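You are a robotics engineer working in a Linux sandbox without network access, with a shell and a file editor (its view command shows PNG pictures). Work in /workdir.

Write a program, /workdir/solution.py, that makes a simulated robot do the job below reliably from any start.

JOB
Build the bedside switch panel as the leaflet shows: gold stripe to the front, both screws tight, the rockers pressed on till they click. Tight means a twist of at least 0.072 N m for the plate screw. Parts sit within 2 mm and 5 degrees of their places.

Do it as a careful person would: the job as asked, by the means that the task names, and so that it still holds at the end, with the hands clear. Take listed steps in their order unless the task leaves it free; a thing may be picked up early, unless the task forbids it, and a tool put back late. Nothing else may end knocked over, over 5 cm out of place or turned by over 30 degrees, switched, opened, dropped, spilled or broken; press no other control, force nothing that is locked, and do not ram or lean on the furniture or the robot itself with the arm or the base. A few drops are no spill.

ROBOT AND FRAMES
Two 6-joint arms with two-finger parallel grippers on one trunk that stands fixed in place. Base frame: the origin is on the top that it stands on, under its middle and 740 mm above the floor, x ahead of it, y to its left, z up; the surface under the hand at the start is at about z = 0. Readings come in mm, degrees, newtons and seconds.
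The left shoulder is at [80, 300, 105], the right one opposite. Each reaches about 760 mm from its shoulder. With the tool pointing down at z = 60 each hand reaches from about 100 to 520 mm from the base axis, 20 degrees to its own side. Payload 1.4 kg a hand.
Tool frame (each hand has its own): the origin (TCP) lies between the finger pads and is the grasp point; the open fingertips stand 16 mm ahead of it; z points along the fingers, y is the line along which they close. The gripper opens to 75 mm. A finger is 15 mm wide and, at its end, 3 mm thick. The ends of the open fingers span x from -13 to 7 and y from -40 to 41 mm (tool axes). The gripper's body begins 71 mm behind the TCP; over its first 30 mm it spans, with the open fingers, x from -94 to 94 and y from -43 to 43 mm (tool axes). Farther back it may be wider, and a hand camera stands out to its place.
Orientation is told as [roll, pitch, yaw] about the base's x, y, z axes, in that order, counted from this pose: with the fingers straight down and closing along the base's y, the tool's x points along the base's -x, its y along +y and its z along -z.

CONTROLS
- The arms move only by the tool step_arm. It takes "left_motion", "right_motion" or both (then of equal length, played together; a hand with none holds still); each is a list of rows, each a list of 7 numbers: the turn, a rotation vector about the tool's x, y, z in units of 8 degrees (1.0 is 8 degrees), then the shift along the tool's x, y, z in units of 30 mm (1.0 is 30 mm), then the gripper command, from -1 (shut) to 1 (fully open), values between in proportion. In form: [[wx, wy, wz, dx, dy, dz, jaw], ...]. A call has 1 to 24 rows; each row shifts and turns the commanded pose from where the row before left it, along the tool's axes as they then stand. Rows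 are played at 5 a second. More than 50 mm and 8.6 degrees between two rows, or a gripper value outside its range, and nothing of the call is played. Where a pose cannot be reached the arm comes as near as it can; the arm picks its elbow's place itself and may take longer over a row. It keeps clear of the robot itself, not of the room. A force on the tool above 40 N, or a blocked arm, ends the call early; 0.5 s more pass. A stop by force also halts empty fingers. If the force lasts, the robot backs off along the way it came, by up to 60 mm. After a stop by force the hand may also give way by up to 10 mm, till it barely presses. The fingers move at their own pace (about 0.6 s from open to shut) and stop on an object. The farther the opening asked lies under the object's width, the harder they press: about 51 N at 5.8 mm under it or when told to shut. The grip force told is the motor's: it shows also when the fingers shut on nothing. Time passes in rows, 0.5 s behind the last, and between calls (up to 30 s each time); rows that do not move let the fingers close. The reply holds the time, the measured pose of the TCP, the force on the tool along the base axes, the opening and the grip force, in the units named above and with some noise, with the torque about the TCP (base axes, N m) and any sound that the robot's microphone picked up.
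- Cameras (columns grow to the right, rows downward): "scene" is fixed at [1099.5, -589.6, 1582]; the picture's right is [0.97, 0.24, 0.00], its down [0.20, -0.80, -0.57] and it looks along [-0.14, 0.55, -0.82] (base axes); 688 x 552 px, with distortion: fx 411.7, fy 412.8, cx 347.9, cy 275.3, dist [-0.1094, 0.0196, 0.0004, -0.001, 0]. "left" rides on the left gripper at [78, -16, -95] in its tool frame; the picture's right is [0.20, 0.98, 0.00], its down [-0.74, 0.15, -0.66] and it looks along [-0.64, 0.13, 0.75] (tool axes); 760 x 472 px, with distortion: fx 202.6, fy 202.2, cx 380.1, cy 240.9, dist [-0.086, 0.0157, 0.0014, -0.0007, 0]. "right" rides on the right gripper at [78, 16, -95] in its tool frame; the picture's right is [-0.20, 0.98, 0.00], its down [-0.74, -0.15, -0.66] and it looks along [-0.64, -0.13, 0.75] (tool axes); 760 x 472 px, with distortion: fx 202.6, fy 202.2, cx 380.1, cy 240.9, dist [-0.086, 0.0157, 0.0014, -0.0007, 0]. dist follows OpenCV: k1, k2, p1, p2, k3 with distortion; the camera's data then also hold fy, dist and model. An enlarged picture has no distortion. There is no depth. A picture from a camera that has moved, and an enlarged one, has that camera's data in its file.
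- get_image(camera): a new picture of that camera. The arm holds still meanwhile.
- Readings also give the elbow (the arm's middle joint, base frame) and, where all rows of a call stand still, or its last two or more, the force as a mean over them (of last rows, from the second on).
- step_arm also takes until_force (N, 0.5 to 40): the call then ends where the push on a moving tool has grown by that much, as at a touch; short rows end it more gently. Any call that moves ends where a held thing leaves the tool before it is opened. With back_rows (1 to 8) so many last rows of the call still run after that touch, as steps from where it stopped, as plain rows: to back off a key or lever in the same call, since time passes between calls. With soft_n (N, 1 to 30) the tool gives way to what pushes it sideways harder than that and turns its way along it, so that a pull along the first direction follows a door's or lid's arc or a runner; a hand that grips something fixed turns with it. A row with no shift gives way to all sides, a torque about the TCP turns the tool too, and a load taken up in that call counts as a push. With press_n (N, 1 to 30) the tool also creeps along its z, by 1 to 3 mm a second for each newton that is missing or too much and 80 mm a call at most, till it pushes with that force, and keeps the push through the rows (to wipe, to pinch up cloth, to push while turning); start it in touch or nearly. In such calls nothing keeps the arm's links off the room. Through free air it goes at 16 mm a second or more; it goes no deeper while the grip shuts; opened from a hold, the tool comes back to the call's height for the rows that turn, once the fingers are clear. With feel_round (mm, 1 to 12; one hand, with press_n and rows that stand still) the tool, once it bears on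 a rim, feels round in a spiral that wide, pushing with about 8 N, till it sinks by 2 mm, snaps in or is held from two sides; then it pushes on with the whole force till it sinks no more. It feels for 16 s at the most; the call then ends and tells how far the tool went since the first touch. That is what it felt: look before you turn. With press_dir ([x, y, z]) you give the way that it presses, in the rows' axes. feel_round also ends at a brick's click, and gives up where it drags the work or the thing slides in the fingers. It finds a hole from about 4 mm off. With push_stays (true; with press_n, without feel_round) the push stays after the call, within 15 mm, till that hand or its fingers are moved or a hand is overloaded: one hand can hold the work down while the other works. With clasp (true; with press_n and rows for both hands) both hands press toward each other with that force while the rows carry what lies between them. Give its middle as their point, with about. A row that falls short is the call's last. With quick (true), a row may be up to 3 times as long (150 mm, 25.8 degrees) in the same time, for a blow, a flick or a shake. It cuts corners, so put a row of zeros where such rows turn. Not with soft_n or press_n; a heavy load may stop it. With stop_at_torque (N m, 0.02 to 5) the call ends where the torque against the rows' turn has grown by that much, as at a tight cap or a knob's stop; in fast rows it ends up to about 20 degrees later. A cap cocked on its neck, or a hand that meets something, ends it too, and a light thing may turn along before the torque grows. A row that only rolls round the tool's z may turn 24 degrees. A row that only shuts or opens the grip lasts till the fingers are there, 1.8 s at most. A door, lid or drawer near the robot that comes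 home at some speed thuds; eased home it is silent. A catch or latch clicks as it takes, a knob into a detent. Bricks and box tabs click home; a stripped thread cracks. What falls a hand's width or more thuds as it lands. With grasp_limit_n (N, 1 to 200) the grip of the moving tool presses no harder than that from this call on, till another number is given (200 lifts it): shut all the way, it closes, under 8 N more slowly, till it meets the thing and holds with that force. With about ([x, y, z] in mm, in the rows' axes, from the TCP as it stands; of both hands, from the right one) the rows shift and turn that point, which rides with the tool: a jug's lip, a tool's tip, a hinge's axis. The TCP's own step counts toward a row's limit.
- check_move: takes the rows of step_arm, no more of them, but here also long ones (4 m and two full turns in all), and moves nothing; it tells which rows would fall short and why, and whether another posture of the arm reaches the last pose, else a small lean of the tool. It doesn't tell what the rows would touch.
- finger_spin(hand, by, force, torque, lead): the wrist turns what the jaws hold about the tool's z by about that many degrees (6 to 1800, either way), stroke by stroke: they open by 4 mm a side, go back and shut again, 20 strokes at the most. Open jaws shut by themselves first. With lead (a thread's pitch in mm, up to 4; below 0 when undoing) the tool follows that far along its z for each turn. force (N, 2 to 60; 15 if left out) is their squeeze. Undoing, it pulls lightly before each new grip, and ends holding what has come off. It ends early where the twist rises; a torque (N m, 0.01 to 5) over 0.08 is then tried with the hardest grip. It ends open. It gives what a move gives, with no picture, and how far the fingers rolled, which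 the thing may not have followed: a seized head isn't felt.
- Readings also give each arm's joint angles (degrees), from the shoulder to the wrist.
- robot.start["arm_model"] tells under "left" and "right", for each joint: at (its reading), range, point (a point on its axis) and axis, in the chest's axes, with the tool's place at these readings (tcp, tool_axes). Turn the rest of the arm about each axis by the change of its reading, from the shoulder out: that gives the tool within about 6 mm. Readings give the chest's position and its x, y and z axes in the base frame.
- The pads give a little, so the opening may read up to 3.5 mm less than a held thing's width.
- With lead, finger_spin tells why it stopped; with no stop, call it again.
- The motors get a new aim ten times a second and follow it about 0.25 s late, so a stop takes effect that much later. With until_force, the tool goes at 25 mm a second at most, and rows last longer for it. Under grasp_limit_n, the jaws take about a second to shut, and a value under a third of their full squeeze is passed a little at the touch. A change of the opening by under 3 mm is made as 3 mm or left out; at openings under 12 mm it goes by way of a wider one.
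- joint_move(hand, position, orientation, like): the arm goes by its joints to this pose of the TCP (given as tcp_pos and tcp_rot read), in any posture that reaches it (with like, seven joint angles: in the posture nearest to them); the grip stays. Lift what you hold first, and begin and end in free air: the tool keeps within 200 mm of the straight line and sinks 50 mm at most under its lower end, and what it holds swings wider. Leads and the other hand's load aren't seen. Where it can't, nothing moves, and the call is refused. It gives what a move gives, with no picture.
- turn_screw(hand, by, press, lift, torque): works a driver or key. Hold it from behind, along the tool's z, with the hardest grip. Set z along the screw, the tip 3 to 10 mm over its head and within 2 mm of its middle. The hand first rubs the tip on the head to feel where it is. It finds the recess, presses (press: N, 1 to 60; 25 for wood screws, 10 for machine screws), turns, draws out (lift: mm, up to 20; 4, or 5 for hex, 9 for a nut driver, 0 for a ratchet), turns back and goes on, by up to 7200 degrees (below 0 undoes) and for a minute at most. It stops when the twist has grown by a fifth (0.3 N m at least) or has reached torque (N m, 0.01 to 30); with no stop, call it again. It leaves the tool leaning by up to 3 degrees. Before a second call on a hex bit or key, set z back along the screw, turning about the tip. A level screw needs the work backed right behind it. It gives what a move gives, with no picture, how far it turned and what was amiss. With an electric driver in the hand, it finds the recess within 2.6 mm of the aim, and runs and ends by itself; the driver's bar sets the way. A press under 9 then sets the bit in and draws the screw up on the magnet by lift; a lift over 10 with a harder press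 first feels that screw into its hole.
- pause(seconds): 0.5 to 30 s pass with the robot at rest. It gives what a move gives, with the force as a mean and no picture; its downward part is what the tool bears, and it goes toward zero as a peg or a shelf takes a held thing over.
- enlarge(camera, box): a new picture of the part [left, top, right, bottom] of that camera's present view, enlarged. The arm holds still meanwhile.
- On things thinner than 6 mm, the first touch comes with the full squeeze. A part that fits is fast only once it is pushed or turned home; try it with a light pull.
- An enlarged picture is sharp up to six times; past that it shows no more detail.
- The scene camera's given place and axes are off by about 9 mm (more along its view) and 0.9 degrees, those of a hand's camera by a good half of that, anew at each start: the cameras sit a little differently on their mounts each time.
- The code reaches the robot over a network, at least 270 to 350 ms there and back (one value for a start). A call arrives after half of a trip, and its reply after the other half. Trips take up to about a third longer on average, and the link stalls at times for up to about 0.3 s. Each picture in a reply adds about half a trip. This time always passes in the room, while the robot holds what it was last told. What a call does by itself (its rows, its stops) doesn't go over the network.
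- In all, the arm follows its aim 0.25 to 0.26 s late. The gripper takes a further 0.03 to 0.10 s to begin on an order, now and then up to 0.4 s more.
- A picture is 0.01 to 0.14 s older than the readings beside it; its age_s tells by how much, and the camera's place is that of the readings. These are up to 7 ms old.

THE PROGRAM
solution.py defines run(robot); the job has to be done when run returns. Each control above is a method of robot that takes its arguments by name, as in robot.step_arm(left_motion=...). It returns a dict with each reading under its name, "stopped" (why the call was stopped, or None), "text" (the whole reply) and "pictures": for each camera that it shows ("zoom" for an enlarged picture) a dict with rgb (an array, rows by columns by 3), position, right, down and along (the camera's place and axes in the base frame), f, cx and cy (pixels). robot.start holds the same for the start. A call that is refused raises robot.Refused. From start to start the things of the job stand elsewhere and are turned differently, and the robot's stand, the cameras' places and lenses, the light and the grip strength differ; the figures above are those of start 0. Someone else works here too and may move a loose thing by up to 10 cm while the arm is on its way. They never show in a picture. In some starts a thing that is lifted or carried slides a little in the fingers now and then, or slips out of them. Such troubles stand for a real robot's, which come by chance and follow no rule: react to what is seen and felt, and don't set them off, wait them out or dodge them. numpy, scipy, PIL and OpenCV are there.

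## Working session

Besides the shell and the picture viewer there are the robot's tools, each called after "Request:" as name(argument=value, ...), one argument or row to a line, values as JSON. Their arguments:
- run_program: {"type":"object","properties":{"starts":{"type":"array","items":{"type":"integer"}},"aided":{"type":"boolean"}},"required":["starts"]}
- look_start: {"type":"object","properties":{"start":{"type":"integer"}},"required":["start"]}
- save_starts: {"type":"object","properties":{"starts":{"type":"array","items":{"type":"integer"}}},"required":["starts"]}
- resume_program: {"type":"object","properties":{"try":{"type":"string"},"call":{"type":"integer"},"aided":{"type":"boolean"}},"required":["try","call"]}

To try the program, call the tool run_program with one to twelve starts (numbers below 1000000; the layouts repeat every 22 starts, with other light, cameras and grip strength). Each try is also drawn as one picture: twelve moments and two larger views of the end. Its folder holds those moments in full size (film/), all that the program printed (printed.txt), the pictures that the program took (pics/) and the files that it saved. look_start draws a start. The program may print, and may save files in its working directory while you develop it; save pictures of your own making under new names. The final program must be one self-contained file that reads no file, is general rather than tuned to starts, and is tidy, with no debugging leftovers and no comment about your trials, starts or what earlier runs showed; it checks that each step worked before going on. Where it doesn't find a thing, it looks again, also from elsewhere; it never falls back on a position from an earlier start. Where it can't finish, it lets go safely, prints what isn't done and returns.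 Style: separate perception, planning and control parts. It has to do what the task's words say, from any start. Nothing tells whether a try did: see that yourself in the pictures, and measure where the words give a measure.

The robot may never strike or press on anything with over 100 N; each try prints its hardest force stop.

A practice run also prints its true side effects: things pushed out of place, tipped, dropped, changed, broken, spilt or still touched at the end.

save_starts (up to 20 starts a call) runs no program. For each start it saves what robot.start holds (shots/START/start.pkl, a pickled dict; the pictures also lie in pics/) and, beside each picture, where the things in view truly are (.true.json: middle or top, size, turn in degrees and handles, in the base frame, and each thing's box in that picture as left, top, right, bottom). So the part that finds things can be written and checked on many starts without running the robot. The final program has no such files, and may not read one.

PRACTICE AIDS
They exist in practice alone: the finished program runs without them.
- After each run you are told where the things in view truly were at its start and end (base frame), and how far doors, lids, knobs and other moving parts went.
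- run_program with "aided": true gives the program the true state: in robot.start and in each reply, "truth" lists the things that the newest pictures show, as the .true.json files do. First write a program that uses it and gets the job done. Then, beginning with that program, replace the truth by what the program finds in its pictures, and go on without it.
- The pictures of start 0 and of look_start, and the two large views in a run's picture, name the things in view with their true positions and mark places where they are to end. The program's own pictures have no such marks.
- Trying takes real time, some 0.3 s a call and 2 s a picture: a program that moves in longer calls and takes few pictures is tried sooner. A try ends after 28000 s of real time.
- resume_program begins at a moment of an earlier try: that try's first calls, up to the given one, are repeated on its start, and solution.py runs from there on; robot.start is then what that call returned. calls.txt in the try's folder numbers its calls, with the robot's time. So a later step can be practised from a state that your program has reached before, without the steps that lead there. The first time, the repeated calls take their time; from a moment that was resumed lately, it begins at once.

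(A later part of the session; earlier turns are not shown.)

```bash
cd /workdir; wc -l src/*.py; ls runs | tail -20
```

```text
  215 src/arm.py
  148 src/bench.py
  105 src/build.py
  141 src/calib.py
   37 src/devlog.py
  175 src/geom.py
  121 src/parts.py
  109 src/plan.py
  211 src/plan2.py
   59 src/plan3.py
  126 src/things.py
  335 src/vision.py
 1782 total
009_start3
009_start4
009_start5
009_start6
009_start7
009_start8
009_start9
010_start1
010_start3
010_start6
011_start1
011_start3
012_start1
013_start0
013_start1
013_start3
014_start1
014_start3
015_start0
015_start1
```

```bash
cd /workdir; cat src/geom.py src/parts.py src/things.py
```

```text
import heapq
import itertools
import time

import cv2
import numpy as np
from scipy import ndimage
from scipy.optimize import least_squares
from scipy.spatial import ConvexHull
from scipy.spatial.transform import Rotation

# ======================================================================================
# Geometry and kinematics (mm and degrees; poses are 4 x 4 matrices)
# ======================================================================================

DOWN = np.diag([-1.0, 1.0, -1.0])
X, Y, Z = np.eye(3)


def unit(v):
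    return v / (np.linalg.norm(v, axis=-1, keepdims=True) + 1e-12)


def dot(a, b):
    return np.einsum("...i,...i->...", a, b)


def rot(axis, degrees):
    """Rotation matrix about a coordinate axis ('x', 'y' or 'z')."""
    c, s = np.cos(np.radians(degrees)), np.sin(np.radians(degrees))
    i, j = {"x": (1, 2), "y": (2, 0), "z": (0, 1)}[axis]
    R = np.eye(3)
    R[i, i], R[i, j], R[j, i], R[j, j] = c, -s, s, c
    return R


def from_rotvec(degrees):
    return cv2.Rodrigues(np.radians(np.asarray(degrees, float)))[0]


def rotvec(R):
    return np.degrees(Rotation.from_matrix(R[:3, :3]).as_rotvec())


def pose(p=(0, 0, 0), R=None):
    T = np.eye(4)
    T[:3, 3] = p
    if R is not None:
        T[:3, :3] = R
    return T


def flat_pose(x, y, z, yaw):
    return pose((x, y, z), rot("z", yaw))


def inv(T):
    return pose(-T[:3, :3].T @ T[:3, 3], T[:3, :3].T)


def apply(T, points):
    return np.asarray(points, float) @ T[:3, :3].T + T[:3, 3]


def shifted(T, d):
    return pose(T[:3, 3] + d, T[:3, :3])


def yaw_of(T):
    return np.degrees(np.arctan2(T[1, 0] - T[0, 1], T[0, 0] + T[1, 1]))


def tilt_of(T):
    return np.degrees(np.arccos(np.clip(abs(T[2, 2]), 0, 1)))


def wrap(degrees, period=360.0):
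    return (degrees + period / 2) % period - period / 2


def twist(T):
    """Shift and rotation vector of a pose, as six numbers."""
    return np.r_[T[:3, 3], rotvec(T)]


def from_twist(v):
    return pose(v[:3], from_rotvec(v[3:]))


def blend(A, B, t):
    """The pose at fraction t of the straight way from A to B."""
    turn = rotvec(A[:3, :3].T @ B[:3, :3])
    return pose(A[:3, 3] + t * (B[:3, 3] - A[:3, 3]), A[:3, :3] @ from_rotvec(t * turn))


def spread(a, b, step):
    count = int(np.ceil(np.linalg.norm(np.subtract(b, a)) / step)) + 1
    return np.linspace(a, b, max(count, 2))


def reading_pose(position, angles):
    return pose(position, rot("z", angles[2]) @ rot("y", angles[1]) @ rot("x", angles[0]) @ DOWN)


def reading_angles(T):
    return Rotation.from_matrix(T[:3, :3] @ DOWN).as_euler("xyz", degrees=True)


class Kinematics:
    """One arm: base turn, shoulder, elbow, wrist pitch, wrist swing and tool roll."""

    LOW = np.array([-148.0, -88.0, 2.0, -88.0, 2.0, -118.0])
    HIGH = np.array([173.0, 118.0, 175.0, 88.0, 178.0, 118.0])
    MASSES = np.array([0.0, 1.5, 1.0, 0.35, 0.0, 0.7])
    SHOULDER = (20.0, 105.0)
    UPPER, FORE, WRIST, HAND, OFFSET = 264.0, (245.0, 60.0), 74.0, 166.3, 44.0

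    def __init__(self, side):
        self.sign = 1.0 if side == "left" else -1.0
        self.base = np.array([60.0, 300.0 * self.sign, 0.0])

    def frames(self, q):
        """Point and axis of each joint, and the tool's pose."""
        s = self.sign
        R1 = rot("z", -s * q[0])
        R2 = R1 @ rot("y", q[1])
        R3 = R2 @ rot("y", q[2] - 90)
        R4 = R3 @ rot("y", q[3] - 90)
        R5 = R4 @ rot("x", s * (q[4] - 90))
        R6 = R5 @ rot("z", s * q[5])
        p2 = self.base + R1 @ [self.SHOULDER[0], 0, self.SHOULDER[1]]
        p3 = p2 + R2[:, 2] * self.UPPER
        p4 = p3 + R3 @ [self.FORE[0], 0, self.FORE[1]]
        p5 = p4 - R4[:, 2] * self.WRIST
        tcp = p5 + R6 @ [-self.OFFSET, 0, -self.HAND]
        points = np.array([self.base, p2, p3, p4, p5, p5])
        axes = np.array([-s * R1[:, 2], R1[:, 1], R1[:, 1], R1[:, 1], s * R4[:, 0], s * R5[:, 2]])
        return points, axes, pose(tcp, R6 @ DOWN)

    def forward(self, q):
        return self.frames(q)[2]

    def gravity(self, q):
        """Rough torque of the links' weight on each joint, in N m."""
        points, axes, tool = self.frames(q)
        centres = np.array([points[1], (points[1] + 2 * points[2]) / 3, (points[2] + 2 * points[3]) / 3,
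                            points[4], points[4], apply(tool, (-38, 0, -100))])
        pulls = np.cumsum((self.MASSES[:, None] * centres)[::-1], 0)[::-1] - np.cumsum(self.MASSES[::-1])[::-1, None] * points
        return dot(np.cross(pulls, (0, 0, -0.00981)), axes)

    def inverse(self, T):
        """Joint angles (elbow up) and the reach left over in mm, negative when out of reach."""
        s = self.sign
        x, z = T[:3, 0], T[:3, 2]
        p5 = T[:3, 3] - self.OFFSET * x - self.HAND * z - self.base
        heading = np.arctan2(p5[1], p5[0])
        out = np.array([np.cos(heading), np.sin(heading), 0.0])
        side = np.array([-out[1], out[0], 0.0])
        lean = np.arctan2(z @ out, -z[2])
        swing = np.arcsin(np.clip(z @ side, -1, 1))
        axis5 = np.cos(lean) * out + [0, 0, np.sin(lean)]
        roll = np.arctan2(np.cross(axis5, -x) @ -z, axis5 @ -x)
        r = p5 @ out - self.WRIST * np.sin(lean) - self.SHOULDER[0]
        h = p5[2] + self.WRIST * np.cos(lean) - self.SHOULDER[1]
        fore, span = np.hypot(*self.FORE), np.hypot(r, h)
        bend = np.arccos(np.clip((span ** 2 - self.UPPER ** 2 - fore ** 2) / (2 * self.UPPER * fore), -1, 1))
        q2 = np.arctan2(r, h) - np.arctan2(fore * np.sin(bend), self.UPPER + fore * np.cos(bend))
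        q3 = bend + np.arctan2(self.FORE[1], self.FORE[0])
        q = np.degrees([-s * heading, q2, q3, np.pi - lean - q2 - q3, np.pi / 2 + s * swing, s * roll])
        return q, self.UPPER + fore - span

    def margin(self, T):
        """Room left at this pose, in degrees, to the nearest joint limit or the stretched elbow."""
        q, spare = self.inverse(T)
        return min((q - self.LOW).min(), (self.HIGH - q).min(), (spare - 8.0) * 0.7)


# ======================================================================================
# The things of the job (origin in the middle of the underside, front toward -y)
# ======================================================================================

BOX_SIZE, WALL, FLOOR, LEDGE = np.array([269.0, 105.0, 47.0]), 3.8, 6.0, 39.8
GRID_TOP, COVER_TOP, FLANGE, MODULE_TOP = LEDGE + 5.0, 55.0, 17.5, 26.5
SLOTS = (-87.5, -62.5, -37.5, -12.5, 12.5, 37.5, 75.0)
SCREW_X, SCREW_LENGTH = 120.0, 26.0
TRAY_HALF, TRAY_FLOOR, TRAY_RIM, BATTENS = np.array([140.0, 135.5]), 4.0, 9.0, 14.0


def box_shape():
    x, y, z = BOX_SIZE / (2, 2, 1)
    s = Shape().block((-x, x), (-y, y), (0, z), fillet=0.3, corner=1.7, filled=False).cuboid((-x, x), (-y, y), (0, FLOOR))
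    s.rim((WALL - x, x - WALL), (WALL - y, y - WALL), z, out=-1)
    s.rim((WALL - x, x - WALL), (WALL - y, y - WALL), FLOOR, out=0, weight=0.4)
    s.block((-29.5, 29.5), (-13.5, 13.5), (FLOOR, 10.6), corner=1.5, foot=1, filled=False)
    s.rim((-26.5, 26.5), (-10.5, 10.5), 10.6, out=-1).rim((-26.5, 26.5), (-10.5, 10.5), FLOOR, out=0)
    for k in (-1, 1):
        s.cuboid((-x, x), (k * y, k * (y - WALL)), (0, z)).cuboid((k * x, k * (x - WALL)), (-y, y), (0, z))
        s.cuboid((-29.5, 29.5), (k * 10.5, k * 13.5), (FLOOR, 10.6)).cuboid((k * 26.5, k * 29.5), (-13.5, 13.5), (FLOOR, 10.6))
        s.block(sorted((k * 104, k * (x - 2))), (-30, 30), (FLOOR, LEDGE), foot=1)
        s.circle((k * SCREW_X, 0, LEDGE), 2.7, out=-1)
        s.rod(k * 110, 19, (LEDGE + 0.5, LEDGE + 5), 3).circle((k * 110, 19, 46.7), 1.5, out=1, count=8)
    return s


def grid_shape():
    s = Shape().block((-128, 128), (-30, 30), (0, 5), fillet=0.3, corner=2, foot=1, filled=False)
    bars = (-100, -75, -50, -25, 0, 25, 50, 100)
    for a, b in zip(bars, bars[1:]):
        s.rim((a + 1.25, b - 1.25), (-20.5, 20.5), 5, Z, -1).rim((a + 1.25, b - 1.25), (-20.5, 20.5), 0, -Z, -1)
    for a in bars[1:-1]:
        s.cuboid((a - 1.25, a + 1.25), (-20.5, 20.5), (0, 5))
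    for k in (-1, 1):
        s.cuboid((-128, 128), (k * 20.5, k * 30), (0, 5)).cuboid((k * 98.75, k * 128), (-30, 30), (0, 5))
        s.circle((k * SCREW_X, 0, 5), 3.4, out=-1).circle((k * 110, 19, 5), 3.6, out=-1)
    return s


def cover_shape():
    x, y = BOX_SIZE[:2] / 2
    s = Shape().block((-x, x), (-y, y), (0, 8), fillet=0.5, corner=3, foot=1, filled=False)
    s.rim((-100.75, 100.75), (-24.25, 24.25), 8, Z, -1).rim((-100.75, 100.75), (-24.25, 24.25), 0, -Z, -1)
    s.rim((-100.3, 100.3), (-42, -38), 8, out=0)
    for k in (-1, 1):
        s.cuboid((-x, x), (k * 24.25, k * y), (0, 8)).cuboid((k * 100.75, k * x), (-y, y), (0, 8))
        s.circle((k * SCREW_X, 0, 8), 3.4, out=-1)
    return s


def terminal_shape():
    s = Shape().block((-26, 26), (-10, 10), (0, 20), fillet=0.5, foot=1)
    for k in range(-2, 3):
        s.circle((10 * k, 0, 20.1), 2.8)
    return s


def module_shape(half):
    s = Shape().block((1.2 - half, half - 1.2), (-20, 20), (0, FLANGE), corner=0.5, foot=0.6)
    s.block((-half, half), (-28, 28), (FLANGE, FLANGE + 1.5), foot=1)
    return s.block((-half, half), (-23.5, 23.5), (FLANGE + 1.5, MODULE_TOP), fillet=1, foot=0.5)


def switch_shape():
    return module_shape(12.2).block((-5, 5), (-8, 8), (MODULE_TOP, 30.4), fillet=0.8, foot=1)


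def jack_shape():
    s, mouth = module_shape(12.2), [(-6, 4.5), (6, 4.5), (6, -4.4), (3, -4.4), (3, -6.8), (-3, -6.8), (-3, -4.4), (-6, -4.4)]
    for a, b in zip(mouth, mouth[1:] + mouth[:1]):
        s.line((*a, MODULE_TOP + 0.1), (*b, MODULE_TOP + 0.1), Z)
    return s


def socket_shape():
    return module_shape(24.7).circle((-9.5, 0, MODULE_TOP + 0.1), 2.6).circle((9.5, 0, MODULE_TOP + 0.1), 2.6)


def rocker_shape():
    return Shape().block((-11, 11), (-22, 22), (0, 11), fillet=1, foot=1)


def screw_shape():
    s = Shape().rod(0, 0, (1, 21), 2.4).rod(0, 0, (22.3, 25), 4.5, weight=2)
    return s.circle((0, 0, 22), 4.5, -Z, 1).circle((0, 0, SCREW_LENGTH), 4.5, Z, 1, fillet=1)


def leaflet_shape():
    """The leaning leaflet with its two dark drawings; the origin lies under the middle of its lower edge."""
    board = Shape().rim((-210, 210), (0, 297), 0, out=0).cuboid((-210, 210), (0, 297), (-6, 0))
    board.rim((12.8, 188.4), (10.6, 78.2), 0, out=0, weight=2).rim((36, 165.6), (29.8, 59), 0, out=0, weight=2)
    drawing = [(-164, 39.4), (-52.8, 10.6), (-36.8, 41), (-37.2, 58.2), (-146.8, 85.8), (-163.2, 56.6)]
    for a, b in zip(drawing, drawing[1:] + drawing[:1]):
        board.line((*a, 0), (*b, 0), Z, weight=2)
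    return Shape().add(board, pose((0, 0, 5.5), rot("x", 60)))


def hand_shape(width):
    """The gripper in its tool frame: the fingers' edges, and solids for the fingers and the body."""
    s = Shape()
    for k in (-1, 1):
        def at(x, y, z):
            return np.array([x, k * (width / 2 + y), z])
        ridge = [at(6, 3.92, 12), at(6, 8.1, -11.6), at(6, 17.84, -35)]
        for a, b in zip(ridge, ridge[1:]):
            out = unit(np.cross(b - a, X))
            s.line(a, b, X, unit(out * np.sign(out[1]) * k - 0.5 * X), 1.5)
        s.line(at(6.26, 0.6, 15.6), at(6.26, 2.0, 15.6), X, Z, weight=3)
        s.line(at(-8.6, 0.2, 13), at(-33, 1.0, -15), -k * Y, unit(np.array([-1, 0, 0.7])))
        s.line(at(4, 0.2, 15.9), at(-7.6, 0.2, 15.9), -k * Y, Z)
        levels = [[at(6, 0, z), at(6, y, z), at(x, 0, z), at(x, 2.5, z)] for x, y, z in FINGER]
        for a, b in zip(levels, levels[1:]):
            s.solid(a + b)
    return s.cuboid((-94, 6), (-48, 48), (-101, -70))


TIP = np.array([0.0, 0.0, 15.0])
FINGER = ((-7.5, 3.0, 15.7), (-30, 8.0, -12), (-74, 28.0, -58), (-88, 26.0, -70))


class Grip:
    """A way to hold a thing. The fingers close along its y (turn 0 or 180) or along its x (90 or 270) and
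    lean about that line; their lowest corner is at `floor`, and the pads' middle over `centre`."""

    PAD = np.array([(x, 0, z) for z in np.arange(15.7, -9, -0.5) for x in np.arange(6, 0.815 * z - 20.3, -0.5)])

    def __init__(self, turn, lean, centre, width, floor, top):
        self.turn, self.lean, self.centre, self.width = turn, lean, np.array(centre, float), width
        R = rot("z", turn) @ rot("y", -lean) @ DOWN
        pad = self.PAD @ R.T
        rise = floor - pad[:, 2].min()
        touch = pad[pad[:, 2] + rise <= top].mean(0)
        self.pose = pose((centre[0] - touch[0], centre[1] - touch[1], rise), R)
        self.cost = abs(lean) + (lean / 10) ** 2 + abs(centre[0]) / 8


def grips(turns, centres, width, floor, top, leans=range(-25, 41, 5)):
    return [Grip(t, a, c, width, floor, top) for t in turns for c in centres for a in leans]


ACROSS_Y, ACROSS_X, MIDDLE = (0, 180), (90, 270), [(0, 0)]


class Kind:
    """A sort of part: its edges, the blocks that it fills, its places in the box and the ways to hold it."""

    def __init__(self, name, shape, blocks, seats, ways, entry=0.0, symmetric=False, drop=0.0):
        self.name, self.shape, self.blocks, self.grips = name, shape, blocks, ways
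        self.seats = [pose(p) for p in seats]
        self.turns = (0, 180) if symmetric else (0,)
        self.entry, self.drop = entry, drop
        self.low, self.high = np.min(blocks, (0, 2)), np.max(blocks, (0, 2))
        self.corners = np.array(list(itertools.product(*zip(self.low, self.high))))
        self.skin = np.array([p for xs, ys, zs in blocks for y in ys for p in spread((xs[0], y, zs[0]), (xs[1], y, zs[0]), 20)])


def both(half):
    return -half, half


def frame_blocks(outer, inner, zs):
    (x, y), (u, v) = outer, inner
    return [(both(x), (-y, -v), zs), (both(x), (v, y), zs), ((-x, -u), both(y), zs), ((u, x), both(y), zs)]


def module_kind(name, shape, half, slots, symmetric, extra=()):
    blocks = [(both(half), both(28), (0, FLANGE + 1.5)), (both(half), both(23.5), (0, MODULE_TOP)), *extra]
    ways = grips(ACROSS_Y, MIDDLE, 47, FLANGE + 2.5, MODULE_TOP) + grips(ACROSS_X, MIDDLE, 2 * half, FLANGE + 2.5, MODULE_TOP)
    return Kind(name, shape, blocks, [(x, 0, GRID_TOP - FLANGE) for x in slots], ways, FLANGE, symmetric, 9.0)


BOX = Kind("box", box_shape(), frame_blocks(BOX_SIZE[:2] / 2, BOX_SIZE[:2] / 2 - WALL, (0, BOX_SIZE[2]))
           + [(both(134), both(52), (0, FLOOR)), ((-134, -104), both(30), (0, LEDGE)), ((104, 134), both(30), (0, LEDGE))], [],
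           grips(ACROSS_Y, [(x, y) for x in range(-99, 100, 33) for y in both(50.6)], WALL, 24, 47, range(0, 41, 10)))
TERMINAL = Kind("terminal block", terminal_shape(), [(both(26), both(10), (0, 20))], [(0, 0, FLOOR)],
                grips(ACROSS_Y, MIDDLE, 20, 8, 20) + grips(ACROSS_X, MIDDLE, 52, 8, 20), 4.6, symmetric=True)
GRID = Kind("grid frame", grid_shape(), frame_blocks((128, 30), (98.75, 20.5), (0, 5)), [(0, 0, LEDGE)],
            grips(ACROSS_Y, [(x, 0) for x in (0, -40, 40)], 60, -2, 5)
            + grips(ACROSS_X, [(x, 0) for x in (0, -25, 25, -50, 50)], 2.5, -1.5, 5), 7.2)
SWITCH = module_kind("switch module", switch_shape(), 12.2, SLOTS[:5], True, [(both(5), both(8), (0, 30.4))])
JACK = module_kind("telephone jack module", jack_shape(), 12.2, SLOTS[5:6], False)
SOCKET = module_kind("socket module", socket_shape(), 24.7, SLOTS[6:], True)
COVER = Kind("cover plate", cover_shape(), frame_blocks(BOX_SIZE[:2] / 2, (100.75, 24.25), (0, 8)), [(0, 0, BOX_SIZE[2])],
             grips(ACROSS_Y, [(x, y) for x in (0, -40, 40) for y in both(38.4)], 28.3, 2.5, 8, range(-10, 21, 5)), 7.0, drop=7.0)
SCREW = Kind("screw", screw_shape(), [(both(3.5), both(3.5), (0, SCREW_LENGTH))], [(x, 0, LEDGE) for x in both(SCREW_X)],
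             grips(range(0, 360, 15), MIDDLE, 9, 20, SCREW_LENGTH, (0, 10)), COVER_TOP - LEDGE)
ROCKER = Kind("switch rocker", rocker_shape(), [(both(11), both(22), (0, 11))], [(x, 0, COVER_TOP) for x in SLOTS[:5]],
              grips(ACROSS_Y, MIDDLE, 44, 3, 11) + grips(ACROSS_X, MIDDLE, 22, 5, 11), 3.0, symmetric=True, drop=7.0)


class Thing:
    """A part: its pose in the base frame while it is loose, or its seat in the box's frame once it is in."""

    def __init__(self, kind, T):
        self.kind, self.pose, self.seat, self.key = kind, T, None, object()


class Scene:
    """What is known of the table."""

    def __init__(self):
        self.box, self.leaflet, self.trays, self.things, self.fixtures = None, None, [], [], []

    def pose_of(self, thing, box=None):
        return thing.pose if thing.seat is None else (self.box if box is None else box) @ thing.seat

    def surroundings(self, without=None):
        """Everything but the box and what is in it."""
        found = Obstacles().add(self.leaflet @ pose((0, 0, 5.5), rot("x", 60)), both(210), (0, 297), (-6, 0))
        for T in self.trays:
            for block in frame_blocks(TRAY_HALF, TRAY_HALF - 3, (0, TRAY_RIM)) + [(*map(both, TRAY_HALF), (0, TRAY_FLOOR))]:
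                found.add(T, *block)
        for fixture in self.fixtures:
            found.add(*fixture)
        for thing in self.things:
            if thing.seat is None and thing is not without:
                for block in thing.kind.blocks:
                    found.add(thing.pose, *block)
        return found

    def assembly(self, without=None):
        """The box and what is in it, in the box's frame."""
        found = Obstacles()
        for kind, T in [(BOX, np.eye(4))] + [(t.kind, t.seat) for t in self.things if t.seat is not None and t is not without]:
            for block in kind.blocks:
                found.add(T, *block)
        return found

    def assembly_shape(self, weights=None):
        """The box and what is in it; `weights` says how much each kind's edges count."""
        shape = Shape()
        for kind, T in [(BOX, np.eye(4))] + [(t.kind, t.seat) for t in self.things if t.seat is not None]:
            shape.add(kind.shape, T, 1.0 if weights is None else weights.get(kind, 0.0))
        return shape

    def level_at(self, p):
        on_tray = any((np.abs(apply(inv(T), p)[:2]) < TRAY_HALF).all() for T in self.trays)
        return TRAY_FLOOR * on_tray

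    def holds(self, kind):
        return [thing for thing in self.things if thing.kind is kind and thing.seat is not None]

    def obstacles(self, without=None):
        return self.surroundings(without).joined(self.assembly(without), self.box)
```

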